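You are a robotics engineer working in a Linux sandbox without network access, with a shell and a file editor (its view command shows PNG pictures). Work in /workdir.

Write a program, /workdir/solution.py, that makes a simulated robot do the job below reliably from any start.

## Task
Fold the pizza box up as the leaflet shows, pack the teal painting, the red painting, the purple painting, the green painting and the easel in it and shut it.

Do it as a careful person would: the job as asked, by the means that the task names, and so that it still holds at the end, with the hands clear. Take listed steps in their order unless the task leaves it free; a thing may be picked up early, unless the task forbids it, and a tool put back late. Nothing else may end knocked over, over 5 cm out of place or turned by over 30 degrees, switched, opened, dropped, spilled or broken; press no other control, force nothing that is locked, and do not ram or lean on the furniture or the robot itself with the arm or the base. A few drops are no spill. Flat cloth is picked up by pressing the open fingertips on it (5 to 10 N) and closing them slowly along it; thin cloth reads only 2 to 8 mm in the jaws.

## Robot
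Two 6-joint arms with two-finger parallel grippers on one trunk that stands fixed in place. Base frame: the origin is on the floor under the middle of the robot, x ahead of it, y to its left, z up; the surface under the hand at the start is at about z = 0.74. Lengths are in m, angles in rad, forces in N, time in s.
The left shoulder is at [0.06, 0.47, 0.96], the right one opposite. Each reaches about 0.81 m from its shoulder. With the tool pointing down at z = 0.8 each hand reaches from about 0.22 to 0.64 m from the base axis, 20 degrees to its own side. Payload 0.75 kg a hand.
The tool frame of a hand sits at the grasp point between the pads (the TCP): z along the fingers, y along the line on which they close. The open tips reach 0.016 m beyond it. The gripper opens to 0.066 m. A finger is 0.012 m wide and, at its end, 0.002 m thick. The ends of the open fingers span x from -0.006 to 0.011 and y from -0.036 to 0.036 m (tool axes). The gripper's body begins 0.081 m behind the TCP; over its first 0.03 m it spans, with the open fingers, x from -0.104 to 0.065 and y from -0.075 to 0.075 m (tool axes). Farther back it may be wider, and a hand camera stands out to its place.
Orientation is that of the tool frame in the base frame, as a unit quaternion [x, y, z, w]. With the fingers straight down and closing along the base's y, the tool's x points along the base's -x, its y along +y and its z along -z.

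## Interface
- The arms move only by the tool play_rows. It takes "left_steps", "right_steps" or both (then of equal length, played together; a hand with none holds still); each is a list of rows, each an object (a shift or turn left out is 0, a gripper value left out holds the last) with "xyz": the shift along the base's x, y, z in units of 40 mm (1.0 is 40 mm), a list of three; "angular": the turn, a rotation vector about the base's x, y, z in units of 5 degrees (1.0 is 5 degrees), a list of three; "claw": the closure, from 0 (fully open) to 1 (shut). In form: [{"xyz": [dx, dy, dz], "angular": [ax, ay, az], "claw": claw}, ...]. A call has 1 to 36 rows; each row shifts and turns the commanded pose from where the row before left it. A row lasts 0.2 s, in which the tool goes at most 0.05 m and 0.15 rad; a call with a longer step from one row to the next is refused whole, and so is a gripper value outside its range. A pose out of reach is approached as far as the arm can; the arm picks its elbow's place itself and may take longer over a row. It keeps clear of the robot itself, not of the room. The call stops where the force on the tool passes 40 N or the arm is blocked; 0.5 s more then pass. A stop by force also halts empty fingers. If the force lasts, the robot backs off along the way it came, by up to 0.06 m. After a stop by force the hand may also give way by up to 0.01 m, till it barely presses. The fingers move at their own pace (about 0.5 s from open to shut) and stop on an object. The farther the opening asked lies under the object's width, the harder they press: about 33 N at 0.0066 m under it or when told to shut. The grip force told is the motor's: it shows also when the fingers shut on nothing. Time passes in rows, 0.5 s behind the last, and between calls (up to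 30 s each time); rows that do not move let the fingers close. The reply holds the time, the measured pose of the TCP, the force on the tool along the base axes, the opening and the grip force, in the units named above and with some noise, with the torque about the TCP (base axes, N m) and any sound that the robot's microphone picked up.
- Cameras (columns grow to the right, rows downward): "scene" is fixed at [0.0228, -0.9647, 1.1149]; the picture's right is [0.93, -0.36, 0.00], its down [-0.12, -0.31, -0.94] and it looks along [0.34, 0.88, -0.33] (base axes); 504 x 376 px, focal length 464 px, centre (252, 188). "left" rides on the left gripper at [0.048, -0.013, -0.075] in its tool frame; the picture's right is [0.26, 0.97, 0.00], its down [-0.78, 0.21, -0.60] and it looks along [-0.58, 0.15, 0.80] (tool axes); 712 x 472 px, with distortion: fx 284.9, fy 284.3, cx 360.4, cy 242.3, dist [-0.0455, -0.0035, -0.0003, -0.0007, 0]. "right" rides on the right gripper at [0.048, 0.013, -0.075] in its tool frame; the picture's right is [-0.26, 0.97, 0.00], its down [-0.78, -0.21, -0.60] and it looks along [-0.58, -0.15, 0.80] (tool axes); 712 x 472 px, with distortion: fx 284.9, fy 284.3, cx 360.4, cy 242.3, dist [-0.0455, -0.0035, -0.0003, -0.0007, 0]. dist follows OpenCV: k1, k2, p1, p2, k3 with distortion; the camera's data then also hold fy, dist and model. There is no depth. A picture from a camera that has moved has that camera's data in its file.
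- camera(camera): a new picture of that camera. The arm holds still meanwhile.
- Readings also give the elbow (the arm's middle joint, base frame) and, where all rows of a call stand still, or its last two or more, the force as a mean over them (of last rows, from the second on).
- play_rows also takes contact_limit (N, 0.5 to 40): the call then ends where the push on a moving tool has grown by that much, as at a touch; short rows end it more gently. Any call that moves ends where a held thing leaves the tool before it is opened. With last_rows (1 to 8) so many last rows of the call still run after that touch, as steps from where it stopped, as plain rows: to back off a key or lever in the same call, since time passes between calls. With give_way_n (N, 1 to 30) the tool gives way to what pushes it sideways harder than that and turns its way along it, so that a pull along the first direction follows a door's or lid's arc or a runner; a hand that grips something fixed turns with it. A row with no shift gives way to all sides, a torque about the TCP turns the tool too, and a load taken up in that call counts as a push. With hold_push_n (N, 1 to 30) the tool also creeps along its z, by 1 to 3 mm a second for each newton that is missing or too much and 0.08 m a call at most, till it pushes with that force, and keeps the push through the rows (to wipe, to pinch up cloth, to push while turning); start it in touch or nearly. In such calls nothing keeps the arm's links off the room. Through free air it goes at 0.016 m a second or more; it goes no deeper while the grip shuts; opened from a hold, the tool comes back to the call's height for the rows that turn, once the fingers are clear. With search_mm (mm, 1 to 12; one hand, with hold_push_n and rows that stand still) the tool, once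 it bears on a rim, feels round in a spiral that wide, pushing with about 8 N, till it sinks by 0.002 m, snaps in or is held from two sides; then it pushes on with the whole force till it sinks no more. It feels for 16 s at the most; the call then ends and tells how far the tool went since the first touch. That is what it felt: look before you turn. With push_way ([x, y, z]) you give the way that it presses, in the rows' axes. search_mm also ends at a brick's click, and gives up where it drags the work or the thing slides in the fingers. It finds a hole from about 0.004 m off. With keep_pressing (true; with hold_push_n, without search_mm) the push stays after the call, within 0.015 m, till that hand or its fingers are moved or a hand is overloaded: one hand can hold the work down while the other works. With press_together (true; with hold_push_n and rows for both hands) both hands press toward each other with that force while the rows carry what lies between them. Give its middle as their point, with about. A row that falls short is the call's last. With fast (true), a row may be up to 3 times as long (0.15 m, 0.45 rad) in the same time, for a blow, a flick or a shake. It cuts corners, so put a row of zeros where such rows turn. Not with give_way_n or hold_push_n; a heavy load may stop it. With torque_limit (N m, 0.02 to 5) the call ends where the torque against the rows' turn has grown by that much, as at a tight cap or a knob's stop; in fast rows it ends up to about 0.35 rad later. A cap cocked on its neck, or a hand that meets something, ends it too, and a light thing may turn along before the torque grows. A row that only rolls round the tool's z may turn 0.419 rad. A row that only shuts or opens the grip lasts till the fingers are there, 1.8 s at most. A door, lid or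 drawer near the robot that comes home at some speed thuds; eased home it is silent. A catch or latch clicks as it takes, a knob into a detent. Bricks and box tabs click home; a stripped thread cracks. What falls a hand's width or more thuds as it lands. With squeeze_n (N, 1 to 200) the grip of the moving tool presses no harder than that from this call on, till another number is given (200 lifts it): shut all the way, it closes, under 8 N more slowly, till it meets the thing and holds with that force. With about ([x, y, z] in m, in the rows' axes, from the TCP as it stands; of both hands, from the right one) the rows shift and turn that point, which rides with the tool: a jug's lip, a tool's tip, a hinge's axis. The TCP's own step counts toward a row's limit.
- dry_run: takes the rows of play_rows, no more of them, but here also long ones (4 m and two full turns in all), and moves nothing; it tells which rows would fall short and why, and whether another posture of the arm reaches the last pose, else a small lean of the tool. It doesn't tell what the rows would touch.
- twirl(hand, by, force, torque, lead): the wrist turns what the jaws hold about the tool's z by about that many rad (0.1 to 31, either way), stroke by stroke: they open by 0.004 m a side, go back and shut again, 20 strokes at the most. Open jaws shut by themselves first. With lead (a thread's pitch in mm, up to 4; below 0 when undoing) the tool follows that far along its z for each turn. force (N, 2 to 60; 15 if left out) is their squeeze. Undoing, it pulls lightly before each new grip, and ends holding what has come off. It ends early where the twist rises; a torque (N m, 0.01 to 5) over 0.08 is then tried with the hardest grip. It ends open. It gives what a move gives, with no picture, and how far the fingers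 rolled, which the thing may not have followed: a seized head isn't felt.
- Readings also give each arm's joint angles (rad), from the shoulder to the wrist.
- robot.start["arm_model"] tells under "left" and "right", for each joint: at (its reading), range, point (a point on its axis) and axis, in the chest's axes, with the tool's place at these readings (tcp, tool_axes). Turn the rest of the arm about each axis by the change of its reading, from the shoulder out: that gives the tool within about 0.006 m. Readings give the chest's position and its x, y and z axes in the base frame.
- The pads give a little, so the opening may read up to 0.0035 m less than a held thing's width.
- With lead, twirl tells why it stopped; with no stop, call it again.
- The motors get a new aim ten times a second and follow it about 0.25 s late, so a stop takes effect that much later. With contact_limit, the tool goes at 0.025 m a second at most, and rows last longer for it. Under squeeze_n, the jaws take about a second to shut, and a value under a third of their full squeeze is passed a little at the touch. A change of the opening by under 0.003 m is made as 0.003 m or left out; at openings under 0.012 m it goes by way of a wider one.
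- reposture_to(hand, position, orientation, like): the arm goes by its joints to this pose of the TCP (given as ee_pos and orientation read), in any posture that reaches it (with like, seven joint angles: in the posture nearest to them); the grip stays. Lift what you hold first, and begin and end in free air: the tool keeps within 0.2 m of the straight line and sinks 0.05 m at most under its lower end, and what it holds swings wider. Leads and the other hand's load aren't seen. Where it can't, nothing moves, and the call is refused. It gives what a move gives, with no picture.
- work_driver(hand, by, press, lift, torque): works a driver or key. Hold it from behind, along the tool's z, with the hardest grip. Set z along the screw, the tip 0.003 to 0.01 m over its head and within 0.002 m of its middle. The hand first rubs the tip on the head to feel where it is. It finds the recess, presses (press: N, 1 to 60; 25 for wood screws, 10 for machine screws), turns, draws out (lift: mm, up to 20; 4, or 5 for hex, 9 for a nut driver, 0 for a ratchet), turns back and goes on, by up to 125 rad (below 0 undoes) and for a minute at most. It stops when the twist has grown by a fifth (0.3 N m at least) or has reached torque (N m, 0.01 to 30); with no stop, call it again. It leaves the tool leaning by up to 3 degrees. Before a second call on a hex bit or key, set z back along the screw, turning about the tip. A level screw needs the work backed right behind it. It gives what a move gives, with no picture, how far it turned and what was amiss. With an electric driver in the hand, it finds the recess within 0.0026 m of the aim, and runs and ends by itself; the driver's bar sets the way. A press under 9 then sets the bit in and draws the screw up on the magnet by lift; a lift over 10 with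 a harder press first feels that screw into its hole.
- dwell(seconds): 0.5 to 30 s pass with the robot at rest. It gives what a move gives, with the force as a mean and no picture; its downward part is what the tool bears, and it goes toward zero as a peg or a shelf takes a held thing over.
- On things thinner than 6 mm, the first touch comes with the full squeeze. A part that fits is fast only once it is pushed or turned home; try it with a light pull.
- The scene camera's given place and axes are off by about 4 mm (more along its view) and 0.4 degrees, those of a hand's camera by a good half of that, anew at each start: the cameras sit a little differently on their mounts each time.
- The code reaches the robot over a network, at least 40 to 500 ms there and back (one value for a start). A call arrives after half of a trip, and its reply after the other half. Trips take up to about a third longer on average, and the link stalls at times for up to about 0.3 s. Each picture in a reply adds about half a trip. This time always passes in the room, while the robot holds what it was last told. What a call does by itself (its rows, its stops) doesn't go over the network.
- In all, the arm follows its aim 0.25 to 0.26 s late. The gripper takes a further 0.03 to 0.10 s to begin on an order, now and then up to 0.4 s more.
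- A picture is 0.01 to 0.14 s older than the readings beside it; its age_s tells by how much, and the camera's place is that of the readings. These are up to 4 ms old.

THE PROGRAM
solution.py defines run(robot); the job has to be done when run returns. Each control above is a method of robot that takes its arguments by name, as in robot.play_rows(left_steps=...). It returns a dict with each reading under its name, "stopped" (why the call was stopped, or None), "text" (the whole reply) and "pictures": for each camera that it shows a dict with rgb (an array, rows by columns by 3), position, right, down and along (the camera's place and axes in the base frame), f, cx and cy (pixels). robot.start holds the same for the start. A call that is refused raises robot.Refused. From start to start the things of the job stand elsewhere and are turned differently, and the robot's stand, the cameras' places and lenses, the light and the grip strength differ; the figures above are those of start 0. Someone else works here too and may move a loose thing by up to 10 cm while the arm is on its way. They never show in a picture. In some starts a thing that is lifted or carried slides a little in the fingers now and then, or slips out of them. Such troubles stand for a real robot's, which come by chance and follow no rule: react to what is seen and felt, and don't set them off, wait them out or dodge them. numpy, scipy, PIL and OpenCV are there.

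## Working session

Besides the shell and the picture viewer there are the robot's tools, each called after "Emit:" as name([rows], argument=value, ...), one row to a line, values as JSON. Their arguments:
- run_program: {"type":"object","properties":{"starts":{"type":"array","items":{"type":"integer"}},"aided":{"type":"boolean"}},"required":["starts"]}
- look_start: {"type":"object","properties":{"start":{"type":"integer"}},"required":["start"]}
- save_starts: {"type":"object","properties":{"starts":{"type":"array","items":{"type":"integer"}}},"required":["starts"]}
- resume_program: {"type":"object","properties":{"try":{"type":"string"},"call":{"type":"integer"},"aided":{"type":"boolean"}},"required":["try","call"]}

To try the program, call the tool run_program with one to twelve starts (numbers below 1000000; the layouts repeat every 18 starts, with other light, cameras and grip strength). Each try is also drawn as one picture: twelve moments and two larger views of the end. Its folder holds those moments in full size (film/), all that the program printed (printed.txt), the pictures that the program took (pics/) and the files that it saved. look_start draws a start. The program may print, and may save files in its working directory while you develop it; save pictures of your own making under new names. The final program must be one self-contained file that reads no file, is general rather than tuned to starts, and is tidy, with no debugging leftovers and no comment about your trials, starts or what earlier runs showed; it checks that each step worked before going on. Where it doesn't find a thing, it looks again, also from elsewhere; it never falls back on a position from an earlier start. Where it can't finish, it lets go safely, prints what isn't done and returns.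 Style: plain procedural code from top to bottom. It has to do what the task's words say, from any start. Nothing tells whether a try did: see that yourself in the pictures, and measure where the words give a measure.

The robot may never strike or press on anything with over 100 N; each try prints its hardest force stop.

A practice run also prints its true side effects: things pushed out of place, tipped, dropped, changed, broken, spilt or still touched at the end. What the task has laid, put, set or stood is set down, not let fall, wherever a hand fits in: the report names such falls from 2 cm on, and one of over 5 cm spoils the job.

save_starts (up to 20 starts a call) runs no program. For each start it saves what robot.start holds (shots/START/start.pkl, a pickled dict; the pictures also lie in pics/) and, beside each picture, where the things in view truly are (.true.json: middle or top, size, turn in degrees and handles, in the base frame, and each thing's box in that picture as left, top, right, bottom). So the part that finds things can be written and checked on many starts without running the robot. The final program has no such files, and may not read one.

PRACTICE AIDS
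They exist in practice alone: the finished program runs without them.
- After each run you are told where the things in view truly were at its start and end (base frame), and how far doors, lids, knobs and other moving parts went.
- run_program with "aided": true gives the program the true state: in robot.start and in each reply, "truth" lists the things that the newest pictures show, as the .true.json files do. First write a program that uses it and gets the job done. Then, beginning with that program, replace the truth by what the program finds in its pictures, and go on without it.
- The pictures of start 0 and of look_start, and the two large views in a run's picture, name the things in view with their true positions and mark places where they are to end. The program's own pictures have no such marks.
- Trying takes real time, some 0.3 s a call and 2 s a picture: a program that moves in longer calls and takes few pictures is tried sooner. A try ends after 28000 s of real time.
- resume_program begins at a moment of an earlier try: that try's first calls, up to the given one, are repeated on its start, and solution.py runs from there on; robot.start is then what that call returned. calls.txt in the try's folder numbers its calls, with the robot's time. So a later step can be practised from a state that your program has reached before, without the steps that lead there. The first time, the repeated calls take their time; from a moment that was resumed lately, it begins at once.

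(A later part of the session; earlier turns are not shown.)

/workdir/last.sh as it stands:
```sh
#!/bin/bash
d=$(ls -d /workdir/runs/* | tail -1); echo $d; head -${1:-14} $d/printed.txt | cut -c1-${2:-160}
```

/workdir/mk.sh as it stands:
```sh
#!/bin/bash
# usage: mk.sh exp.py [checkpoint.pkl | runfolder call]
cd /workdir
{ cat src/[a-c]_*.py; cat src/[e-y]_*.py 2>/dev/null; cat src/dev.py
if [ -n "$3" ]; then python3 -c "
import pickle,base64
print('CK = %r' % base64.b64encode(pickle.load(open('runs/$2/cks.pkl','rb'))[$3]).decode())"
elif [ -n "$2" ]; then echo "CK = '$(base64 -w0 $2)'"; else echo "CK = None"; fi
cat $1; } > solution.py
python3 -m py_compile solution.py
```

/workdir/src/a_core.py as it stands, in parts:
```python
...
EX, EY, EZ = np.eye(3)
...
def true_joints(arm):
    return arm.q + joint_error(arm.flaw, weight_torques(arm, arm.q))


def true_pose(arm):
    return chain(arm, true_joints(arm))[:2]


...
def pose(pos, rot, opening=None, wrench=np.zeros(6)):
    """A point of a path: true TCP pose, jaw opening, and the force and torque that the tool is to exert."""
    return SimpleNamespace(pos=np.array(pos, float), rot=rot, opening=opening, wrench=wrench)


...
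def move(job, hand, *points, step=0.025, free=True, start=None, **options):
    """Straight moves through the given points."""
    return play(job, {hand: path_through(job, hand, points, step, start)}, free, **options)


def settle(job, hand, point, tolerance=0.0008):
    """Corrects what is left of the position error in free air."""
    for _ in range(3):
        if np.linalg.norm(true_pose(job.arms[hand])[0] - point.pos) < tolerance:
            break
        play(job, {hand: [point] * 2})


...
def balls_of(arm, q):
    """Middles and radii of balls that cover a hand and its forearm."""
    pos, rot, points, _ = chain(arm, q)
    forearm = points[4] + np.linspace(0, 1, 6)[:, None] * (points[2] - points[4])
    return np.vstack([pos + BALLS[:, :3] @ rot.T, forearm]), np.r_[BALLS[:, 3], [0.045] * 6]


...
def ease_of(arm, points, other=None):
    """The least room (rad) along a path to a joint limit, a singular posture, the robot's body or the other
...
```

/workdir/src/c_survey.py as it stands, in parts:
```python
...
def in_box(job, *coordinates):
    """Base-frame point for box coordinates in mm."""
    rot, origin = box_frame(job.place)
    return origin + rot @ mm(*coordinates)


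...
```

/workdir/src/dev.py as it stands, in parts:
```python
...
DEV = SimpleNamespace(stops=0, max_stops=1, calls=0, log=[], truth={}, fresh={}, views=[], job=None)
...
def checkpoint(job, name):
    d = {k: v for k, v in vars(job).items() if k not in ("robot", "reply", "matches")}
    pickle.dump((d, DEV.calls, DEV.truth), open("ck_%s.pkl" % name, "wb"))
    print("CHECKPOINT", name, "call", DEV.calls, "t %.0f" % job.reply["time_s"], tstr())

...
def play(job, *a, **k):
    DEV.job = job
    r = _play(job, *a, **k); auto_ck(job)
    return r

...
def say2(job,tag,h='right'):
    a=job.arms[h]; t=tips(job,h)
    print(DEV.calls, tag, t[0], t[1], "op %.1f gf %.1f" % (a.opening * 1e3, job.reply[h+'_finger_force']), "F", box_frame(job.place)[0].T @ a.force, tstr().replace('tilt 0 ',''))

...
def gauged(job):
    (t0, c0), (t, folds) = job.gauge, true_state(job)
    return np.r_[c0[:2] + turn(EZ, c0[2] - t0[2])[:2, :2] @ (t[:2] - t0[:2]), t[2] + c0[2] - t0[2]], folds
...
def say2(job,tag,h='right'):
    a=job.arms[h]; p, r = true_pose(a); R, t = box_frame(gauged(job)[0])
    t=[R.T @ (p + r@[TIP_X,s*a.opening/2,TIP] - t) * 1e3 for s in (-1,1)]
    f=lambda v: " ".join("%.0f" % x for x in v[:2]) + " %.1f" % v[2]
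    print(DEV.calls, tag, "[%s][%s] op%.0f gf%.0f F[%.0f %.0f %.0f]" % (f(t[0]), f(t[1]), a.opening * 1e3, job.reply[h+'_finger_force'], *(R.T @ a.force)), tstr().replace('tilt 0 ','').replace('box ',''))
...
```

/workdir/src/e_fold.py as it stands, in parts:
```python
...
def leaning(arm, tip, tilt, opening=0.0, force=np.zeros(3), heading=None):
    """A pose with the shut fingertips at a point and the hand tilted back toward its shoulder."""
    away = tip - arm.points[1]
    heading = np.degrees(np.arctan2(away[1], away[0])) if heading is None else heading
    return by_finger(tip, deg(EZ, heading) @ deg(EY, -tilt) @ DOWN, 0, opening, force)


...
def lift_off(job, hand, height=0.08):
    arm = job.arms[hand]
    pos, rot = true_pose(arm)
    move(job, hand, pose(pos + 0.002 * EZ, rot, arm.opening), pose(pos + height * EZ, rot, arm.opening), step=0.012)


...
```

```bash
cd /workdir; cat src/e_fold.py
```

```text
# ---------------------------------------------------------------- folding flaps

WIDTHS = {"side": 0.0482, "wing": 0.0392, "flap": 0.0407, "front": 0.0481, "top": 0.0067, "inner": 0.0463}


def ray(angle):
    return np.array([np.cos(np.radians(angle)), np.sin(np.radians(angle))])


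def edge_of(job, name):
    """Distance and angle, seen from a flap's crease, of the edge by which the flap is lifted."""
    names = {"top": ("top", "inner"), "front": ("front", "top")}.get(name, (name,))
    angles = np.cumsum([job.folds[part] for part in names])
    edge = sum(WIDTHS[part.split()[-1]] * ray(angle) for part, angle in zip(names, angles))
    return np.linalg.norm(edge), np.degrees(np.arctan2(edge[1], edge[0]))


def crease_frame(job, name, along):
    """At a point of a crease (along: mm in the flat blank): the point on the card's inner face, the direction
    out toward the panel as if it were not folded, and the parent's inner normal."""
    panel = PANELS[name]
    rot, shift = panel_frames(job.place, job.folds)[panel.parent]
    point = panel.pivot + np.abs(panel.axis) * along / 1000 + [0, 0, CARD / 2]
    return rot @ point + shift, rot @ np.cross(EZ, panel.axis), rot[:, 2]


def across(out, up, lean, sign, pitch=0.0, skew=0.0):
    """Tool rotation with the jaws closing along out (the tool's y times sign), the hand leaning inward by lean
    and along the crease by pitch. skew turns the low corner of the outer fingertip inward."""
    rot = deg(up, -skew * sign * np.sign(pitch)) @ np.column_stack([np.cross(sign * out, -up), sign * out, -up])
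    return deg(np.cross(out, up), lean) @ rot @ deg(EY, pitch)


def tip_lever(rot, finger, opening):
    """From the TCP to the inner edge of a fingertip (finger: +1 or -1 along the tool's y), where that is lowest."""
    return rot @ [0.004 - 0.005 * np.clip(rot[2, 0] / 0.1, -1, 1), finger * opening / 2, TIP]


def by_finger(point, rot, finger, opening, force=np.zeros(3)):
    """The pose that puts a fingertip at a point, where it pushes with a force."""
    lever = tip_lever(rot, finger, opening)
    return pose(point - lever, rot, opening, np.r_[force, np.cross(lever, force)])


def bend_for(rest):
    """How far a crease has to be bent to come to rest at an angle."""
    return rest / 0.66 + 11


def jaw_for(width, inset, angle, lean):
    """The opening at which the outer finger holds a flap at an angle, the inner one standing inset from the crease."""
    angle, lean = np.radians([angle, lean])
    edge = np.array([inset + width * np.cos(angle) + CARD / 2 * np.sin(angle),
                     width * np.sin(angle) - CARD / 2 * (1 + np.cos(angle))])
    by_edge = edge @ [np.cos(lean), np.sin(lean)] - 0.087 * max(edge @ [-np.sin(lean), np.cos(lean)], 0)
    if angle - lean < 1:
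        return by_edge
    return max(by_edge, (CARD / 2 * (1 + np.cos(angle)) + inset * np.sin(angle)) / np.sin(angle - lean))


def stance(job, name, along, inset, hold):
    """Where the right hand's inner fingertip stands on a flap's parent, the outer one being beyond the flap."""
    crease, out, up = crease_frame(job, name, along)
    return SimpleNamespace(tip=crease - inset * out, out=out, up=up, hold=hold, trim=0.0, drag=0.0, lean=0.0)


def at(stand, lean, opening, press=0.0, push=0.0, height=0.0, roll=0):
    """The pose in a stance; the hand presses down and pushes inward with the given forces. roll: the lean's trend."""
    force = -(min(press - roll * stand.drag, press + 3, 24) + stand.trim * min(press / 10, 1)) * stand.up - push * stand.out
    return by_finger(stand.tip + height * stand.up, across(stand.out, stand.up, lean, *stand.hold, 4), -stand.hold[0],
                     opening, force)


def anchor(job, stand):
    """Moves the stance to where the inner fingertip has come to stand, and notes the hand's lean."""
    arm = job.arms["right"]
    pos, rot = true_pose(arm)
    slip = pos + tip_lever(rot, -stand.hold[0], arm.opening) - stand.tip
    stand.tip = stand.tip + slip - (slip @ stand.up) * stand.up
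    stand.lean = np.degrees(np.arctan2(rot[:, 2] @ stand.out, -rot[:, 2] @ stand.up))


def trim(job, stand, press):
    """Corrects the downward force of a roll by the reading, which has to stay clear of the robot's force stop."""
    force = job.arms["right"].force
    wanted = min(press - stand.drag, np.sqrt(max(30 ** 2 - force[:2] @ force[:2], 300)))
    stand.trim = np.clip(stand.trim + 0.5 * (wanted - force[2]), -12, 12)


def best_hold(job, name, paths_for):
    """The way round of the jaws and the pitch of the hand that leave the right arm most room."""
    options = []
    for pitch in (0, -10, 10, -20, 20, -30, 30):
        for sign in (1, -1):
            room = ease_of(job.arms["right"], paths_for((sign, pitch)))
            options.append((min(room, 0.25) - abs(pitch) / 300 + room / 100, room, sign, pitch))
        if max(options)[0] > 0.25:
            break
    if max(options)[1] < 0:
        raise Failed("the %s is out of reach" % name)
    return max(options)[2:]


def with_jaws(path, opening=None, less=0.0):
    """The same poses with another jaw command."""
    return [pose(p.pos, p.rot, max(p.opening - less, 0) if opening is None else opening, p.wrench) for p in path]


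def late_jaws(path):
    """The jaws answer sooner than the arm, so they get their commands a row later."""
    return [pose(p.pos, p.rot, q.opening, p.wrench) for p, q in zip(path + path[-1:], path[:1] + path)]


def press_down(job, stand, lean, opening, press, clear):
    """Sets the inner fingertip on the parent."""
    above, ways = at(stand, lean, opening, height=0.005), [at(stand, lean, opening, height=h) for h in (clear, clear / 2)]
    for way in ways:
        way.pos += min(clear / 6, 0.008) * stand.out
    move(job, "right", *ways, above, step=0.01)
    settle(job, "right", above)
    move(job, "right", at(stand, lean, opening), *[at(stand, lean, opening, press)] * 2, step=0.004, free=False)
    stand.drag = friction_at(job.arms["right"], stand.tip, at(stand, 5, opening), at(stand, 20, opening))[2]
    say2(job, "down")


def let_go(job, stand, lean, opening, clear):
    """Lets a flap spring back while the inner fingertip still holds the box down, and lifts the hand off."""
    arm = job.arms["right"]
    for _ in range(2):
        press = 6 if job.reply["stopped"] else 15
        anchor(job, stand)
        start = at(stand, stand.lean, min(arm.opening + 0.003, JAW), press, roll=-1)
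        path = [start] + between(start, at(stand, lean, opening, press - 2, roll=-1), 0.0025)
        if play(job, {"right": late_jaws(path + between(path[-1], at(stand, lean, opening), 0.005))}, free=False):
            break
    pos, rot = true_pose(arm)
    move(job, "right", pose(pos + 0.003 * EZ, rot, arm.opening), pose(pos + clear * unit(EZ - rot[:, 2]), rot, arm.opening),
         step=0.012, squeeze_n=200)
    say2(job, "up")


def span_of(width, inset, angle, lean):
    """The opening, and the flap's angle, after a roll to lean if the flap's edge does not slip on the finger."""
    lean, rise = np.radians(lean), width * np.sin(np.radians(angle))
    bend = np.arcsin(min((rise + inset * np.sin(lean)) / width, 0.93))
    return inset * np.cos(lean) + width * np.cos(bend), np.degrees(bend + lean)


def pry_stroke(job, name, along, hold, stages):
    """Lifts a flap that lies flat, or nearly: the outer fingertip takes its edge along by friction.
    stages: (lean, squeeze) of the parts of the roll. Returns how far the flap was bent."""
    arm, (width, angle), lean, press, push = job.arms["right"], edge_of(job, name), -3.0, 24, 4
    stand = stance(job, name, along, JAW - 0.004 - width * np.cos(np.radians(angle)), hold)
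    press_down(job, stand, lean, JAW, 8, width * np.sin(np.radians(angle)) + 0.012)
    stand.tip = stand.tip - 0.003 * stand.out
    play(job, {"right": with_jaws([at(stand, lean, JAW - 0.005, 8, 3)] * 4, JAW - 0.007)}, free=False, squeeze_n=8)
    anchor(job, stand)
    path = [at(stand, lean, arm.opening, share * press, share * push) for share in (0.6, 0.85, 1, 1)]
    play(job, {"right": with_jaws(path, JAW - 0.007)}, free=False)
    inset, bent = arm.opening - width * np.cos(np.radians(angle)), angle
    for end, squeeze in stages:
        path = [at(stand, k, span_of(width, inset, angle, k + 3)[0], press, push, roll=min((k + 3) / 2, 1))
                for k in np.r_[lean, lean, np.arange(lean, end, 1.0 if end < 15 else 1.4), end, end, end]]
        done = play(job, {"right": with_jaws(path, less=0.014)}, free=False, squeeze_n=squeeze)
        say2(job, "roll %d" % end)
        if not done or arm.opening < path[-1].opening - 0.011:
            break
        trim(job, stand, 28)
        lean, bent = end, span_of(width, arm.opening - width * np.cos(np.radians(angle)), angle, end + 3)[1]
    else:
        path = [at(stand, k, arm.opening, 16, 2, roll=-1) for k in np.linspace(lean, lean / 3, 6)]
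        play(job, {"right": with_jaws(path, arm.opening - 0.004)}, free=False, squeeze_n=6)
    let_go(job, stand, lean / 3, JAW, 0.045)
    return bent


def lift_stroke(job, name, along, hold):
    """One fingertip presses on the parent, the other finger lies against the flap's edge, and the hand rolls inward."""
    arm, (width, angle), lean, press = job.arms["right"], edge_of(job, name), 40, 18
    rise, inset = width * np.sin(np.radians(angle)), min(JAW - 0.005 - jaw_for(width, 0, angle, 0), 0.024)
    opening = min(jaw_for(width, inset, angle, 0) + 0.005, JAW)
    stand = stance(job, name, along, inset, hold)
    press_down(job, stand, -1, opening, press - 3, rise + 0.012)
    play(job, {"right": with_jaws([at(stand, -1, opening - 0.004, press, 2)] * 5, opening - 0.012)}, free=False, squeeze_n=6)
    inset = arm.opening - width * np.cos(np.radians(angle))
    path = [at(stand, k, span_of(width, inset, angle, k)[0], press, 3, roll=np.clip(k / 2, 0, 1))
            for k in np.r_[-1, np.arange(0, lean + 1, 2.5)]]
    path = [pose(p.pos, p.rot, p.opening - np.interp(index, [5, 12], [0.006, 0.003]), p.wrench) for index, p in enumerate(path)]
    play(job, {"right": path}, free=False, squeeze_n=10)
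    say2(job, "lift %.0f" % (path[-1].opening * 1e3))
    let_go(job, stand, lean - 15, min(max(inset + width + 0.002, arm.opening + 0.004), JAW), 0.05)


def hook_stroke(job, name, along, hold, goal, wait=0):
    """With one fingertip on the parent, the other pulls the standing flap over to the goal angle."""
    (width, angle), lean, press = edge_of(job, name), 42, 18
    inset = min(JAW - 0.005 - jaw_for(width, 0, angle, 0), width)
    opening = min(jaw_for(width, inset, angle, 0) + 0.005, JAW)
    stand = stance(job, name, along, inset, hold)
    press_down(job, stand, 0, opening, press, width + 0.012)
    stages = [(lean * min(1.3 * t, 1), angle + t * (goal - angle), t < 0.8) for t in np.linspace(0, 1, 25)[1:]]
    path = [at(stand, k, min(jaw_for(width, inset, bent, k), opening), press, roll=roll) for k, bent, roll in stages]
    play(job, {"right": late_jaws(path)}, free=False)
    while wait > 0:
        take_reply(job, job.robot.dwell(seconds=min(wait, 30)))
        wait -= 30
    say2(job, "hook %.0f op %.1f" % (goal, path[-1].opening * 1e3))
    let_go(job, stand, 15, min(jaw_for(width, inset, 68, 15), JAW), 0.06)


def flap_hold(job, name, along, target):
    def trial(hold):
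        near, far = stance(job, name, along, 0.012, hold), stance(job, name, along, edge_of(job, name)[0], hold)
        return [at(near, 0, JAW, height=0.08), at(near, -4, JAW), at(near, 40, 0.05)] + [at(far, 38, 0.025)] * (target > 55)

    return best_hold(job, name, trial)


def raise_flap(job, name, along, target):
    """Lifts a flap in strokes, and over-bends it, until it rests at the target angle."""
    hold, goal, last = flap_hold(job, name, along, target), 0, -1
    print("--", name, hold)
    for _ in range(12):
        swing(job, "right", at(stance(job, name, along, 0.012, hold), 0, JAW, height=0.09))
        locate(job, "right", name)
        angle = edge_of(job, name)[1]
        if angle > target - 5:
            return
        if _ > 1 and angle < last + 0.5: raise Failed("no progress")
        last = angle
        if angle < 3:
            pry_stroke(job, name, along, hold, ((0.5, 8), (7, 11), (16, 10)))
        elif angle < 20:
            pry_stroke(job, name, along, hold, ((2, 7), (11, 9), (21, 8), (32, 6)))
        elif angle < 44:
            lift_stroke(job, name, along, hold)
        else:
            goal = goal + min(target - angle, 8) / 0.66 if goal else bend_for(target) + 5
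            hook_stroke(job, name, along, hold, goal)
    raise Failed("the %s did not stay up" % name)


def on_panel(job, name, along, angle, reach, hold, opening, press=0.0):
    """The pose with the jaws on either face of a flap at an angle, the fingertips reach from the crease."""
    crease, out, up = crease_frame(job, name, along)
    rot = across(out, up, angle - 90, *hold)
    radial = reach * (np.cos(np.radians(angle)) * out + np.sin(np.radians(angle)) * up)
    lever = rot @ [0.004, 0, TIP]
    return pose(crease - up * CARD / 2 + radial - lever, rot, opening, np.r_[-press * EZ, np.cross(lever - radial, -press * EZ)])


def moved(job, place):
    """The job as it would be with the box at another place."""
    return SimpleNamespace(**{**vars(job), "place": np.array(place, float)})


def carry_box(job, name, along, place):
    """Takes the box by a standing flap and slides it to a place (x, y, yaw)."""
    width, angle = edge_of(job, name)[0], np.clip(job.folds[name], 75, 95)
    stops = [moved(job, job.place + t * (place - job.place)) for t in np.linspace(0, 1, 5)]

    def grip(stop, hold, opening, reach=width - 0.02):
        return on_panel(stop, name, along, angle, reach, hold, opening)

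    hold = best_hold(job, name, lambda hold: [grip(job, hold, 0, width + 0.02)] + [grip(stop, hold, 0) for stop in stops])
    swing(job, "right", grip(job, hold, 0.045, width + 0.03))
    move(job, "right", grip(job, hold, 0.045), step=0.012)
    play(job, {"right": [grip(job, hold, 0.0)] * 4}, free=False, squeeze_n=25)
    move(job, "right", *[grip(stop, hold, 0.0) for stop in stops[1:]], step=0.01, free=False)
    move(job, "right", grip(stops[-1], hold, 0.04), grip(stops[-1], hold, 0.04, width + 0.03), step=0.01)
    job.place = np.array(place, float)


def leaning(arm, tip, tilt, opening=0.0, force=np.zeros(3), heading=None):
    """A pose with the shut fingertips at a point and the hand tilted back toward its shoulder."""
    away = tip - arm.points[1]
    heading = np.degrees(np.arctan2(away[1], away[0])) if heading is None else heading
    return by_finger(tip, deg(EZ, heading) @ deg(EY, -tilt) @ DOWN, 0, opening, force)


def hold_down(job, hand, tip, press, tilt, heading=None):
    """Presses the box to the table with the shut fingertips."""
    def point(height, force=0):
        return leaning(job.arms[hand], tip + height * EZ, tilt, force=-force * EZ, heading=heading)

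    swing(job, hand, point(0.08))
    move(job, hand, point(0.005), step=0.012)
    move(job, hand, point(0), point(0, press), step=0.004, free=False)
    say2(job, "hold tilt %d" % tilt, hand)


def lift_off(job, hand, height=0.08):
    arm = job.arms[hand]
    pos, rot = true_pose(arm)
    move(job, hand, pose(pos + 0.002 * EZ, rot, arm.opening), pose(pos + height * EZ, rot, arm.opening), step=0.012)


def on_ear(job, name, angle, sign, opening, depth):
    """The pose with the jaws on either face of an ear at an angle, the fingertips depth below its upper edge.
    The hand is upright, and so draws the side wall upright."""
    side, end = (1 if "far" in name else -1), (1 if "front" in name else -1)
    rot, angle = box_frame(job.place)[0], np.radians(angle)
    radial = rot @ [-side * np.sin(angle), end * np.cos(angle), 0]
    tip = in_box(job, side * 97.5, end * 88.2, 47.8) + 0.031 * radial - depth * EZ
    return by_finger(tip, np.column_stack([-sign * radial, sign * np.cross(EZ, radial), -EZ]), 0, opening)


def fold_ear(job, name, goal):
    """Takes an ear by its faces and turns it in to the goal angle, and back to where it will rest."""
    arm, start, other = job.arms["right"], job.folds[name], balls_of(job.arms["left"], true_joints(job.arms["left"]))
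    room, sign = max((ease_of(arm, [on_ear(job, name, start, sign, 0, -0.04)] + [
        on_ear(job, name, angle, sign, 0, 0.016) for angle in np.linspace(start, goal, 5)], other), sign) for sign in (1, -1))
    if room < 0:
        raise Failed("the %s is out of reach" % name)
    swing(job, "right", on_ear(job, name, start, sign, 0.05, -0.04))
    move(job, "right", on_ear(job, name, start, sign, 0.05, 0.016), step=0.012)
    play(job, {"right": [on_ear(job, name, start, sign, 0.0, 0.016)] * 4}, free=False, squeeze_n=25)
    say2(job, "pinch %d %.2f" % (sign, room))
    play(job, {"right": [on_ear(job, name, angle, sign, 0.0, 0.016) for angle in np.r_[np.arange(start, goal, 5), goal, goal]]},
         free=False)
    take_reply(job, job.robot.dwell(seconds=3))
    say2(job, "turned")
    back = np.r_[np.arange(goal, 85, -6), 85]
    play(job, {"right": [on_ear(job, name, angle, sign, 0.0, 0.016) for angle in back]
               + [on_ear(job, name, 83, sign, 0.024, 0.016)] * 3}, free=False, squeeze_n=200)
    move(job, "right", on_ear(job, name, 83, sign, 0.024, -0.04), step=0.012)
    say2(job, "off")
```

```bash
cd /workdir; cat src/dev.py; cat dev/x24.py; cat dev/x1.py
```

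```text
# ---------------------------------------------------------------- dev helpers
import pickle, base64, time
np.set_printoptions(suppress=True, precision=1, linewidth=220)
NAMES = {"front wall": "front", "wall top": "top", "inner wall": "inner", "back wall": "back", "lid": "lid", "lid flap": "flap"}
for _a, _b in (("left", "far"), ("right", "near")):
    for _c, _d in (("side", "side"), ("front ear", "front ear"), ("back ear", "back ear"), ("lid wing", "wing")):
        NAMES[_a + " " + _c] = _b + " " + _d
DEV = SimpleNamespace(stops=0, max_stops=1, calls=0, log=[], truth={}, fresh={}, views=[], job=None)

def note_truth(reply):
    if "truth" in reply:
        DEV.fresh = {t["name"]: t for t in reply["truth"]}
        DEV.truth.update(DEV.fresh)

def true_place():
    b = DEV.truth["pizza box"]
    return np.r_[b["centre"][:2], np.radians(b["yaw"] % 360 - 180)]

def true_folds():
    return {NAMES[n[10:]]: t["now"] for n, t in DEV.fresh.items() if "now" in t}

def tstr():
    if "pizza box" not in DEV.truth: return ""
    b = DEV.truth["pizza box"]
    sh = lambda n: "".join(w[0] for w in n.split()) if " " in n else n
    return "box %.0f %.0f %.0f yaw %.0f tilt %s | " % (*(np.array(b["centre"]) * 1e3), b["yaw"] % 360 - 180, b["tilt"]) + " ".join("%s=%.0f" % (sh(n), v) for n, v in sorted(true_folds().items()) if abs(v) > 0.5)

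def wrap(robot):
    def mk(name):
        def call(**kw):
            r = getattr(robot, name)(**kw)
            DEV.calls += 1
            note_truth(r)
            if r.get("stopped"):
                print("  STOP", DEV.calls, r["stopped"][:90]); DEV.stops += 1
                if DEV.stops > DEV.max_stops: raise SystemExit
            for line in r["text"].split("\n"):
                if name != "dry_run" and ("sound" in line or "hear" in line or "short" in line): print("  TXT", DEV.calls, line[:200])
            DEV.log.append((DEV.calls, name, {k: v for k, v in r.items() if k not in ("pictures", "text", "truth")},
                            {h: (a.command, a.side.copy(), a.lag.copy()) for h, a in DEV.job.arms.items()} if DEV.job else None))
            return r
        return call
    note_truth(robot.start)
    return SimpleNamespace(start=robot.start, Refused=robot.Refused, **{n: mk(n) for n in ("play_rows", "camera", "dwell", "dry_run", "reposture_to")})

def checkpoint(job, name):
    d = {k: v for k, v in vars(job).items() if k not in ("robot", "reply", "matches")}
    pickle.dump((d, DEV.calls, DEV.truth), open("ck_%s.pkl" % name, "wb"))
    print("CHECKPOINT", name, "call", DEV.calls, "t %.0f" % job.reply["time_s"], tstr())

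def restore(robot):
    d, DEV.calls, tr = pickle.loads(base64.b64decode(CK))
    DEV.truth = {**tr, **DEV.truth}
    job = SimpleNamespace(**d, robot=robot, matches=[])
    if "left_ee_pos" in robot.start: take_reply(job, robot.start)
    DEV.job = job
    for a in job.arms.values():
        if not hasattr(a, "anchor"): a.aim = a.anchor = None
    return job

DEV.cks = {}
def auto_ck(job):
    DEV.cks[DEV.calls] = pickle.dumps(({k: v for k, v in vars(job).items() if k not in ("robot", "reply", "matches", "views")}, DEV.calls, DEV.truth))
_play = play
def play(job, *a, **k):
    DEV.job = job
    r = _play(job, *a, **k); auto_ck(job)
    return r

def dump():
    pickle.dump(DEV.cks, open("cks.pkl", "wb"))
    pickle.dump(DEV.log, open("log.pkl", "wb"))
    pickle.dump(DEV.views, open("views.pkl", "wb"))

def tipbox(job, hand):
    p, r = true_pose(job.arms[hand]); R, t = box_frame(job.place)
    return R.T @ (p + TIP * r[:, 2] - t) * 1e3

def say(job, tag, hand="right"):
    a = job.arms[hand]
    print(DEV.calls, tag, "tip", tipbox(job, hand), "op %.1f" % (a.opening * 1e3), "F", box_frame(job.place)[0].T @ a.force, tstr())

_look = look
def look(job, camera):
    v = _look(job, camera); auto_ck(job)
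    DEV.views.append(dict(call=DEV.calls, camera=camera, rgb=v.rgb, lens=v.lens, dist=v.dist, pos=v.pos, rot=v.rot, truth=dict(DEV.truth), fresh=list(DEV.fresh),
                          place=getattr(job, "place", None), folds=dict(getattr(job, "folds", {})), hands={h: (*true_pose(a), a.opening) for h, a in job.arms.items()}))
    return v

def relocate_flat(job, h, target=(0,0,0)):
    v = look(job, h); m = match_blank(v, job.place, sure=True)
    def f(x):
        R, t = box_frame(x); return ((project(v, m.local @ R.T + t)[0] - m.target) * m.normals).sum(axis=1)
    job.place = least_squares(f, job.place, x_scale=[1, 1, 5]).x
def leanof(job,h,out,up):
    r=true_pose(job.arms[h])[1]; return np.degrees(np.arctan2(r[:,2]@out,-r[:,2]@up))
def tips(job,h):
    p, r = true_pose(job.arms[h]); R, t = box_frame(job.place); o=job.arms[h].opening
    return [R.T @ (p + r@[TIP_X,s*o/2,TIP] - t) * 1e3 for s in (-1,1)]
def say2(job,tag,h='right'):
    a=job.arms[h]; t=tips(job,h)
    print(DEV.calls, tag, t[0], t[1], "op %.1f gf %.1f" % (a.opening * 1e3, job.reply[h+'_finger_force']), "F", box_frame(job.place)[0].T @ a.force, tstr().replace('tilt 0 ',''))

def run(robot):
    try: experiment(restore(wrap(robot)) if CK else make_job(wrap(robot)))
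    except (Failed, SystemExit) as e: print("FAILED", e)
    finally: dump()

def true_state(job):
    folds = dict(job.folds); folds.update({NAMES[n[10:]]: t["now"] for n, t in DEV.truth.items() if "now" in t})
    seen = [("floor" if n == "pizza box" else NAMES[n[10:]], t["centre"]) for n, t in DEV.fresh.items() if n == "pizza box" or "now" in t]
    def f(x):
        fr = panel_frames(x, folds)
        return np.r_[np.concatenate([(fr[n][0] @ np.r_[(PANELS[n].outline.min(0) + PANELS[n].outline.max(0)) / 2, 0.0015] + fr[n][1])[:2] - c[:2] for n, c in seen] + [[]]), (x - true_place()) * [0.3, 0.3, 0.03]]
    return least_squares(f, true_place()).x, folds
def set_gauge(job):
    job.gauge = true_state(job)[0], np.array(job.place)
def gauged(job):
    (t0, c0), (t, folds) = job.gauge, true_state(job)
    return np.r_[c0[:2] + turn(EZ, c0[2] - t0[2])[:2, :2] @ (t[:2] - t0[:2]), t[2] + c0[2] - t0[2]], folds
def locate(job, hand, *a, **k):
    look(job, hand); job.place, job.folds = gauged(job); DEV.views[-1]["true"] = job.place, dict(job.folds); auto_ck(job)
def say2(job,tag,h='right'):
    a=job.arms[h]; p, r = true_pose(a); R, t = box_frame(gauged(job)[0])
    t=[R.T @ (p + r@[TIP_X,s*a.opening/2,TIP] - t) * 1e3 for s in (-1,1)]
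    f=lambda v: " ".join("%.0f" % x for x in v[:2]) + " %.1f" % v[2]
    print(DEV.calls, tag, "[%s][%s] op%.0f gf%.0f F[%.0f %.0f %.0f]" % (f(t[0]), f(t[1]), a.opening * 1e3, job.reply[h+'_finger_force'], *(R.T @ a.force)), tstr().replace('tilt 0 ','').replace('box ',''))
TIP_X=0.004

def tstr():
    if "pizza box" not in DEV.truth: return ""
    b = DEV.truth["pizza box"]; f=dict.fromkeys(CREASES,0); f.update({NAMES[n[10:]]: t["now"] for n, t in DEV.truth.items() if "now" in t})
    return "%.0f %.0f y%.0f t%s | " % (*(np.array(b["centre"][:2]) * 1e3), b["yaw"] % 360 - 180, b["tilt"]) + " ".join(
        k + ",".join("%.0f" % f[n] for n in names) for k, names in (("s",("far side","near side")),("fe",("far front ear","near front ear")),("be",("far back ear","near back ear")),("F",("front","top","inner")),("w",("far wing","near wing","flap")),("L",("back","lid"))) if any(abs(f[n])>0.5 for n in names))
def nudge(job, rot, along, point, way, force):
    """shut fingertips touch point (Y,z in m), pushing in direction way (deg)"""
    R = box_frame(job.place)[0]; n = R @ np.r_[0, ray(way)]
    lever = rot @ [0.004 + 0.006 * np.clip(n @ rot[:, 0] / 0.3, -1, 1), 0, TIP]
    return pose(in_box(job, along, *(1000 * point)) - lever, rot, 0.0, np.r_[force * n, np.cross(lever, force * n)])
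def on_inner(front, top, inner, reach):
    a = np.cumsum([front, top, inner])
    return mm(91.5, 1.5) + WIDTHS["front"] * ray(a[0]) + WIDTHS["top"] * ray(a[1]) + reach * ray(a[2]) + CARD / 2 * ray(a[2] - 90)
def left_stroke(job):
    L, Rr = job.arms['left'], job.arms['right']; X=-60
    hold_down(job,'right',in_box(job,-35,-30,3),22,20)
    T0,I0=job.folds['top'],job.folds['inner']; T1,I1=T0*1.35+8,I0*1.3+7
    rot=leaning(L,in_box(job,X,90,0),40).rot
    def nose(f,t,i,depth): return on_inner(f,t,i,WIDTHS['inner'])-depth*ray(max(f+t+i,72))
    edge=on_inner(0,T0,I0,WIDTHS['inner']); print(edge*1e3)
    lift=[nudge(job,rot,X,nose(0,T0+k*(T1-T0),I0+k*(I1-I0),0.004)-[0.001+0.001*k,0],180,2) for k in (0,0.33,0.66,1)]
    lift+=[nudge(job,rot,X,nose(f,T1,I1,np.interp(f,[0,20,70],[0.004,0.008,0.02]))-[np.interp(f,[0,60],[0.002,0]),0],max(f+T1+I1+90,162),3) for f in np.arange(3,91,3)]
    I2=I0*1.6+12
    over=[nudge(job,rot,X,on_inner(90,t,I2,0.026),min(90+t+I2+100,270),min(4+(t-T1)/2,9)) for t in np.r_[np.arange(T1,90,4),90]]
    over+=[nudge(job,rot,X,on_inner(90,90,i,0.026),270,11) for i in np.linspace(I2,max(I2,20),3)]
    start=[nudge(job,rot,X,np.array([edge[0]+d,z]),180,0) for d,z in ((0.03,0.07),(0.012,0.02),(0.006,max(edge[1]-0.004,0.009)))]
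    print(ease_of(L,start+lift+over,balls_of(Rr,Rr.q)),ease_of(L,start+lift+over))
    swing(job,'left',start[0]); move(job,'left',*start[1:],step=0.012); settle(job,'left',start[-1]); say2(job,'start','left')
    for part in (lift[:6],lift[6:12],lift[12:20],lift[20:28],lift[28:],over[:5],over[5:10],over[10:]):
        play(job,{'left':part},free=False); say2(job,'p','left')
def straddle(job,X,hold,psi,lean,gap,press,height=0.0,reach=0.036):
    P=on_inner(90,90,psi-180,reach); stand=stance(job,'front',X,0,hold); stand.tip=in_box(job,X,*(1000*P))
    d=mm(93,50)-P; up=d@ray(lean+90)
    return at(stand,lean,max(d@ray(lean)-0.087*max(up,0),d[0]/ray(lean)[0])+gap,press,height=height)
def right_finish(job):
    L, Rr = job.arms['left'], job.arms['right']; X=45
    lift_off(job,'right',0.09); say2(job,'anchor off','left')
    lb=balls_of(L,true_joints(L))
    opts=[(ease_of(Rr,[straddle(job,X,(s,p),190,-3,0.012,0,0.04),straddle(job,X,(s,p),215,3,0.003,0),straddle(job,X,(s,p),270,10,0,0)],lb),s,p) for s in (1,-1) for p in (0,-10,10)]; print(opts)
    hold=max(opts)[1:]
    move(job,'right',straddle(job,X,hold,190,-3,0.012,0,0.04)); move(job,'right',straddle(job,X,hold,190,-3,0.012,0,0.008),step=0.012); say2(job,'above')
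    play(job,{'right':[straddle(job,X,hold,p,np.interp(p,[190,225],[-3,10]),np.interp(p,[190,210],[0.012,0.0]),min(p-185,8)) for p in np.r_[np.arange(190,216,3),215,215]]},free=False,squeeze_n=25); say2(job,'215')
    pos,rot=true_pose(L); move(job,'left',pose(pos+0.01*EZ,rot,0),pose(pos+0.02*EZ-0.06*rot[:,2],rot,0),step=0.012); say2(job,'left off')
    for a,b in ((215,235),(235,250),(250,262),(262,271)):
        play(job,{'right':[straddle(job,X,hold,p,np.interp(p,[190,225],[-3,10]),-0.002,8) for p in np.r_[np.arange(a,b,3),b,b]]},free=False); say2(job,'%d'%b)
    play(job,{'right':with_jaws([straddle(job,X,hold,270,10,0,8)]*5,0)},free=False,squeeze_n=200); say2(job,'shut')
    checkpoint(job,'shut')
def experiment(job):
    DEV.max_stops=1
    left_stroke(job); right_finish(job)

def run(robot):
    job = make_job(wrap(robot)); t0=time.time()
    survey(job)
    print('place',job.place*1e3,true_place()*1e3,[ (m.count,round(m.share,2)) for _,m in job.matches],time.time()-t0)
    print(np.degrees(job.arms['right'].flaw[:8])*10,job.arms['right'].flaw[8:]*1e3)
    park(job,'right')
    for x, y, distance, heading, pitch, roll in ((0,100,0.3,-60,10,0),(0,120,0.24,-100,20,0),(0,120,0.22,-20,10,-25),(0,130,0.22,-70,35,0),(0,150,0.24,-130,10,20),(0,150,0.22,20,0,-30)):
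        print(calibrate_from(job,'left',viewpoint(in_box(job,x,y,0),distance,heading,pitch,roll=roll)))
    print(np.degrees(job.arms['left'].flaw[:8])*10,job.arms['left'].flaw[8:]*1e3)
    park(job,'left')
    checkpoint(job,'cal')
    rng=np.random.default_rng(0)
    swing(job,'right',pose([0.38,-0.2,0.86],DOWN))
    for k in range(12):
        pt=pose(np.array([0.38,-0.2,0.86])+rng.normal(size=3)*[0.03,0.003][k%2],from_vec(rng.normal(size=3)*0.2)@DOWN) if k%2==0 else pose(pt.pos+rng.normal(size=3)*0.003,pt.rot)
        move(job,'right',pt); e=true_pose(job.arms['right'])[0]-pt.pos; c=DEV.calls
        settle(job,'right',pt); print(e*1e3,(true_pose(job.arms['right'])[0]-pt.pos)*1e3,DEV.calls-c)
    # gripper portraits
    swing(job,'right',pose([0.36,-0.08,0.88],DOWN,0.066))
    swing(job,'left',viewpoint(np.array([0.36,-0.08,0.95]),0.27,-90,62,opening=0.066))
    for hd,op in((0,0.066),(90,0.066),(90,0.0),(180-20,0.0),(-90,0.03)):
        swing(job,'right',pose([0.36,-0.08,0.88],deg(EZ,hd)@DOWN,op)); look(job,'left'); look(job,'right')
    dump()
```

View /workdir/start0/pics/000_scene.png

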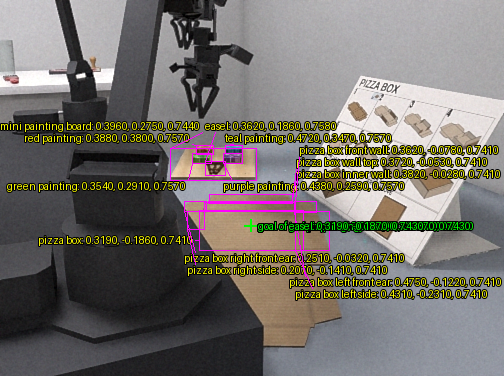

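```bash
cd /workdir; ./last.sh 40 200; ls runs/054_start16 runs/054_start16/film; cat tmp/off.py tmp/layouts.py
```

```text
/workdir/runs/054_start16
369 hold tilt 20 [-32 -29 3.3][-32 -29 3.3] op0 gf26 F[3 1 21] 408 -246 y5 t0 | s82,81 fe83,83 be83,83 F0,16,1
[190.9  15. ]
-0.08057211493906927 -0.08057211493906927
374 start [-62 202 5.9][-62 202 5.9] op0 gf26 F[2 -5 -6] 408 -246 y5 t0 | s82,81 fe83,83 be83,83 F0,16,1
375 p [-60 183 34.3][-60 183 34.3] op0 gf26 F[0 3 -2] 409 -250 y4 t0 | s82,81 fe83,83 be83,83 F0,36,11
376 p [-59 165 57.1][-59 165 57.1] op0 gf26 F[-3 9 -1] 409 -250 y4 t0 | s82,81 fe83,83 be83,83 F17,39,11
377 p [-56 136 78.7][-56 136 78.7] op0 gf25 F[-5 13 2] 409 -250 y4 t0 | s82,81 fe83,83 be83,83 F43,37,10
378 p [-57 106 80.6][-57 106 80.6] op0 gf26 F[-4 14 2] 409 -250 y4 t0 | s82,80 fe83,84 be83,83 F67,33,8
379 p [-58 81 78.1][-58 81 78.1] op0 gf25 F[-5 16 3] 409 -250 y4 t0 | s81,80 fe83,89 be83,83 F86,32,7
380 p [-58 67 71.3][-58 67 71.3] op0 gf26 F[-5 14 7] 409 -250 y4 t0 | s81,80 fe83,102 be83,83 F92,43,9
381 p [-58 63 63.9][-58 63 63.9] op0 gf26 F[-7 18 13] 409 -250 y4 t0 | s81,81 fe83,106 be83,83 F93,56,14
382 p [-56 60 60.2][-56 60 60.2] op0 gf26 F[-3 9 21] 409 -250 y4 t0 | s82,82 fe83,107 be83,83 F92,53,31
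383 anchor off [-57 60 58.7][-57 60 58.7] op0 gf25 F[-4 8 19] 409 -250 y4 t0 | s82,84 fe107,107 be83,83 F92,55,35
[(np.float64(0.04472465220880073), 1, 0), (np.float64(-0.06887494563265445), 1, -10), (np.float64(0.11306369267600203), 1, 10), (np.float64(-0.36603110748778783), -1, 0), (np.float64(-0.14610573855917
385 above [39 55 54.4][42 112 51.5] op56 gf0 F[1 1 3] 409 -250 y4 t0 | s85,85 fe108,107 be83,83 F92,59,35
386 215 [33 54 23.3][30 93 27.1] op39 gf2 F[8 9 2] 402 -235 y-4 t0 | s88,88 fe93,93 be82,83 F91,82,54
387 left off [33 54 22.9][30 93 26.8] op39 gf3 F[5 5 1] 400 -235 y-5 t0 | s89,89 fe93,93 be82,83 F90,83,53
388 235 [33 66 17.6][31 95 22.4] op29 gf2 F[1 1 5] 403 -243 y-4 t0 | s90,90 fe90,90 be82,83 F89,94,60
389 250 [33 69 17.7][31 93 21.7] op25 gf14 F[-9 -9 12] 404 -242 y-4 t0 | s90,90 fe91,91 be82,83 F90,94,63
390 262 [33 71 17.8][31 93 21.4] op22 gf19 F[-5 -6 15] 404 -242 y-4 t0 | s90,90 fe90,90 be82,83 F90,84,78
391 271 [32 82 17.6][32 93 19.6] op12 gf14 F[-4 -6 14] 405 -243 y-4 t0 | s89,89 fe90,90 be82,83 F90,69,110
392 shut [32 83 17.0][32 93 18.6] op10 gf31 F[-4 -5 14] 406 -243 y-3 t0 | s89,89 fe90,90 be82,83 F90,74,106
CHECKPOINT shut call 392 t 1244 406 -243 y-3 t0 | s89,89 fe90,90 be82,83 F90,74,106
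runs/054_start16:
calls.txt
ck_shut.pkl
cks.pkl
film
film.png
log.pkl
pics
printed.txt
solution.py
views.pkl

runs/054_start16/film:
00_1062s.png
01_1062s.png
02_1118s.png
03_1118s.png
04_1118s.png
05_1177s.png
06_1177s.png
07_1240s.png
08_1240s.png
09_1240s.png
10_1244s.png
11_1244s.png
import sys,pickle
sys.path.insert(0,'/workdir')
from solution import *
def ck(run,call):
    d=pickle.loads(pickle.load(open('/workdir/runs/%s/cks.pkl'%run,'rb'))[call])
    return SimpleNamespace(**d[0])
import sys,pickle,json,glob
sys.path.insert(0,'/workdir')
from solution import *
def load(s):
    T={}
    for f in sorted(glob.glob('shots/%d/pics/*.true.json'%s)):
        for t in json.load(open(f))['things']: T[t['name']]=t
    return T
if __name__=='__main__':
  tiles=[]
  for s in range(18):
    T=load(s); im=np.full((230,380,3),255,np.uint8); sc=280
    P=lambda p:(int(150-p[1]*sc),int(228-p[0]*sc))
    def poly(pts,c,fill=False):
        a=np.array([P(p) for p in pts],np.int32)
        cv2.fillPoly(im,[a],c) if fill else cv2.polylines(im,[a],True,c)
    for y in (0.47,-0.47):
        for r in (0.6,0.7): cv2.circle(im,P((0.06,y)),int(r*sc),(200,200,200))
    cv2.line(im,P((0.2,0.5)),P((0.2,-0.8)),(220,220,255)); cv2.line(im,P((0,0)),P((0.8,0)),(220,220,255))
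    if 'pizza box' in T:
        b=T['pizza box']; pl=np.r_[b['centre'][:2],np.radians(b['yaw']%360-180)]; R,t=box_frame(pl)
        for p in PANELS.values(): poly(p.outline@R[:2,:2].T+t[:2],(30,90,160))
    for n,t in T.items():
        if 'pizza' in n or 'size' not in t: continue
        R=deg(EZ,t['yaw'])[:2,:2]; c=np.array(t.get('centre',t.get('top')))[:2]
        poly(np.array([[1,1],[1,-1],[-1,-1],[-1,1]])*np.array(t['size'][:2])/2@R.T+c,(0,0,0) if 'leaf' in n else (0,150,0) if 'board' in n else (200,0,0))
    cv2.putText(im,str(s),(5,15),0,0.5,(0,0,0)); cv2.rectangle(im,(0,0),(379,229),(0,0,0)); tiles.append(im)
    print(s,[ (n,t.get('centre'),t.get('yaw'),t.get('size')) for n,t in T.items() if n in('box leaflet',) or 'board' in n], set(T)-{n for n in T if 'pizza' in n or 'painting' in n or 'easel' in n or 'leaflet' in n})
  cv2.imwrite('tmp/a.png',np.vstack([np.hstack(tiles[i:i+3]) for i in range(0,18,3)]))
```

View /workdir/tmp/layouts.png

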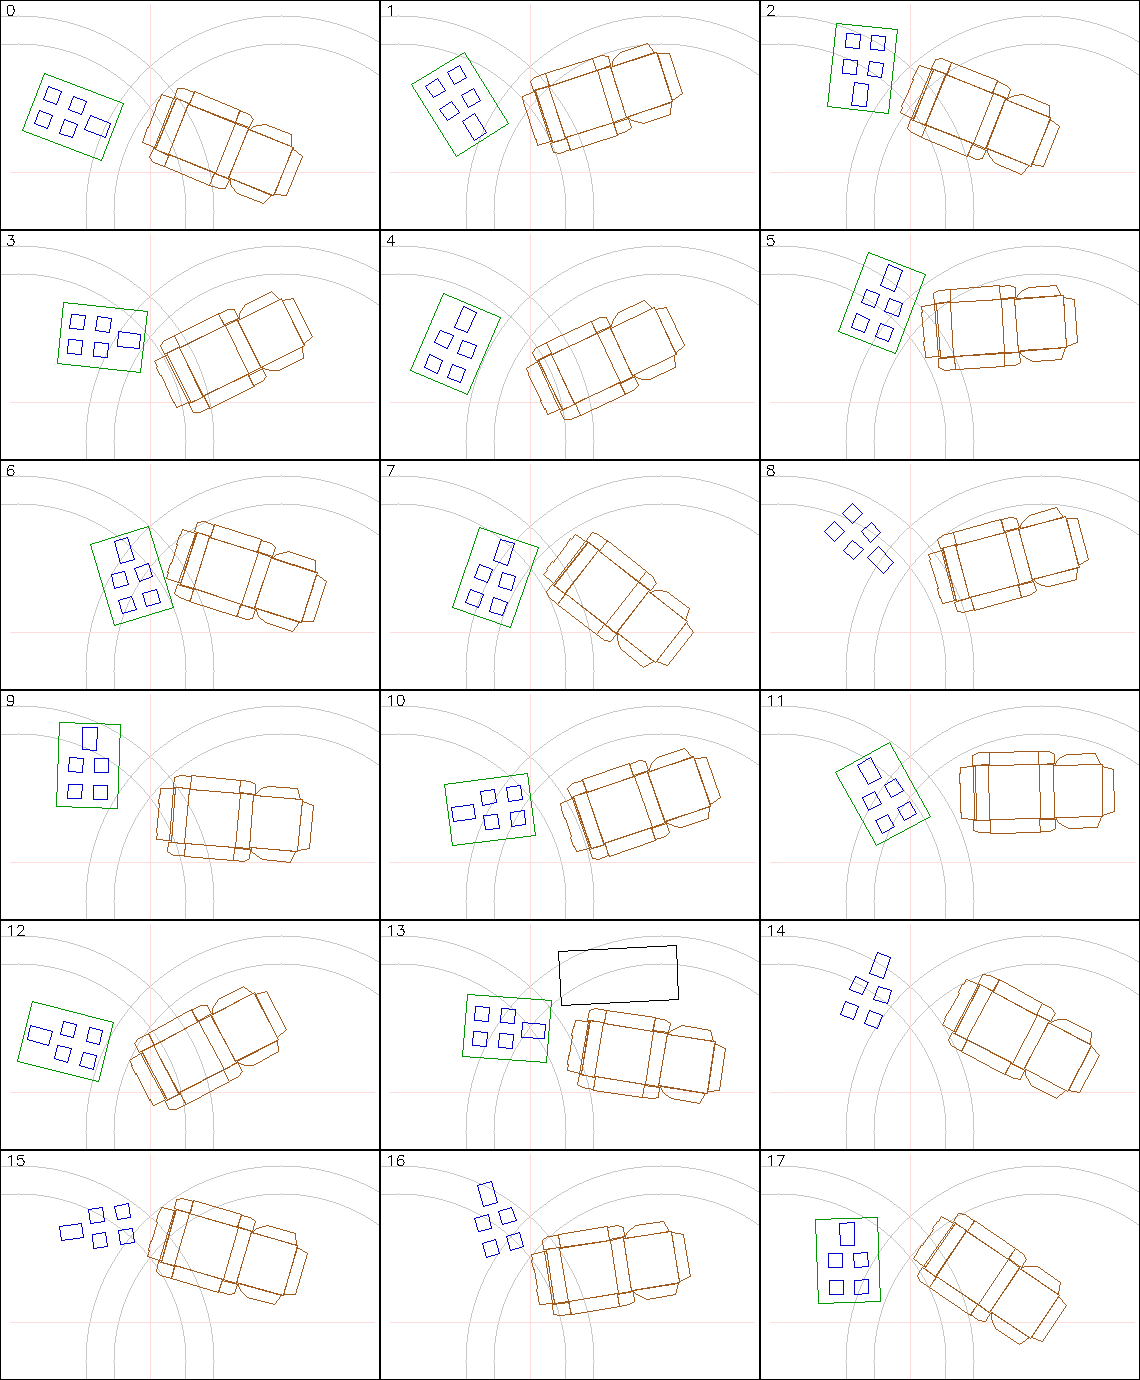

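View /workdir/runs/054_start16/film.png

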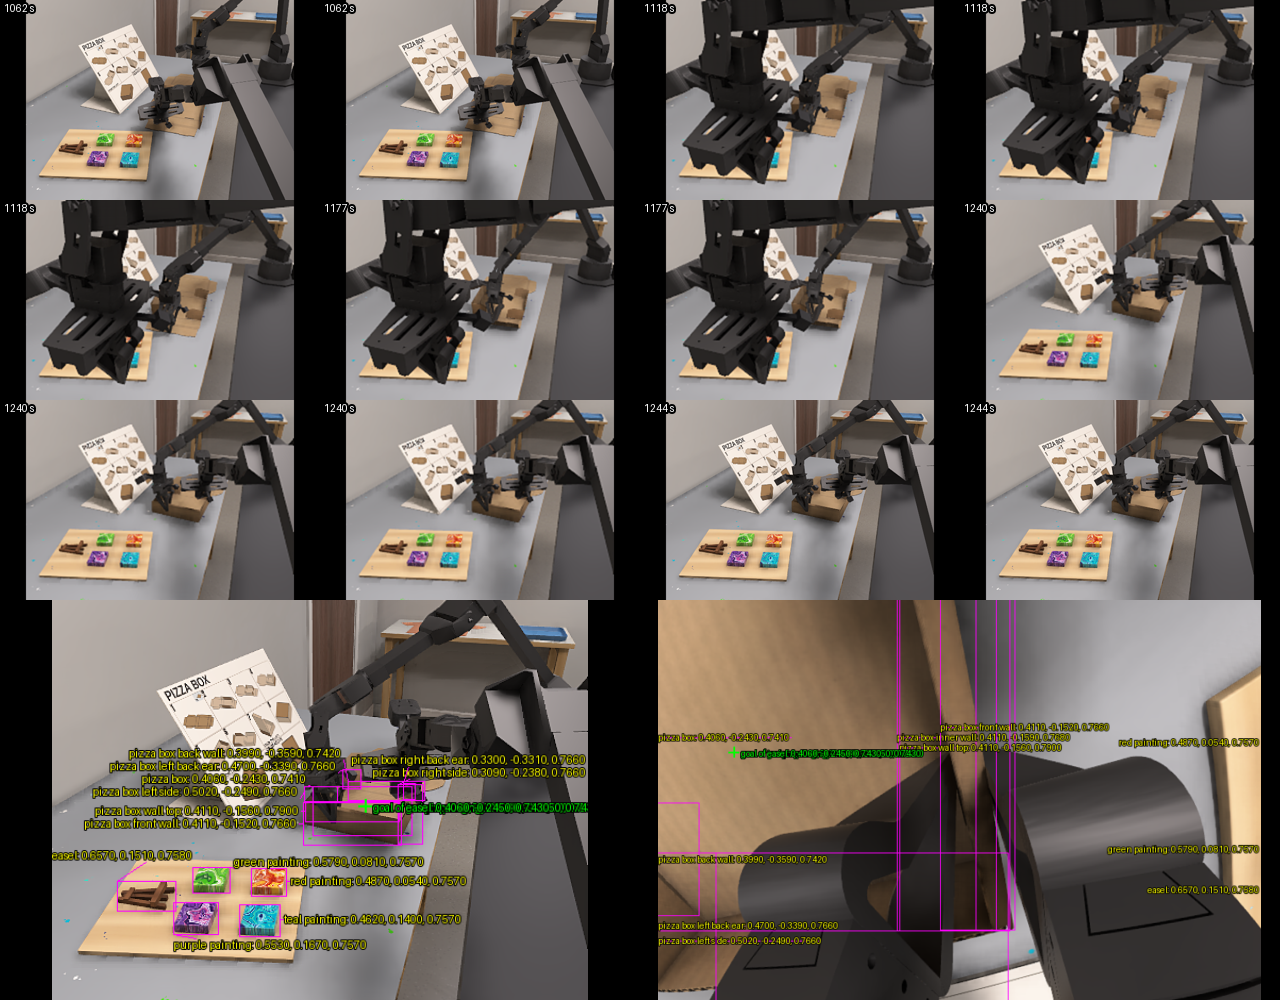

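```bash
cd /workdir; tail -12 runs/054_start16/calls.txt | cut -c1-200
```

```text
381 1217.7 s play_rows
382 1220.6 s play_rows
383 1223.7 s play_rows
384 1226.0 s play_rows
385 1227.7 s play_rows
386 1230.7 s play_rows
387 1233.4 s play_rows
388 1236.4 s play_rows
389 1238.6 s play_rows
390 1240.5 s play_rows
391 1242.7 s play_rows
392 1244.4 s play_rows
```

```bash
cd /workdir; cat > dev/x25.py <<'EOF'
def experiment(job):
    DEV.max_stops=1
    job.place, job.folds = gauged(job)
    L, Rr = job.arms['left'], job.arms['right']
    tip=in_box(job,-50,85.5,53)
    def point(h,f=0): return leaning(L,tip+h*EZ,35,force=-f*EZ)
    print(ease_of(L,[point(0.03),point(0)],balls_of(Rr,true_joints(Rr))))
    move(job,'left',point(0.03)); move(job,'left',point(0.005),step=0.012); settle(job,'left',point(0.005)); say2(job,'above','left')
    for f in (4,8,12,16,20,24):
        move(job,'left',point(0,f),step=0.004,free=False); say2(job,'f%d'%f,'left')
    lift_off(job,'left',0.04); say2(job,'left off')
    pos,rot=true_pose(Rr)
    for o in (0.014,0.02,0.03,0.045):
        play(job,{'right':[pose(pos,rot,o)]*2},free=False); say2(job,'open')
    lift_off(job,'right',0.08); say2(job,'off')
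    checkpoint(job,'hem')
EOF
./mk.sh dev/x25.py 054_start16 392
```

```text
(no output)
```

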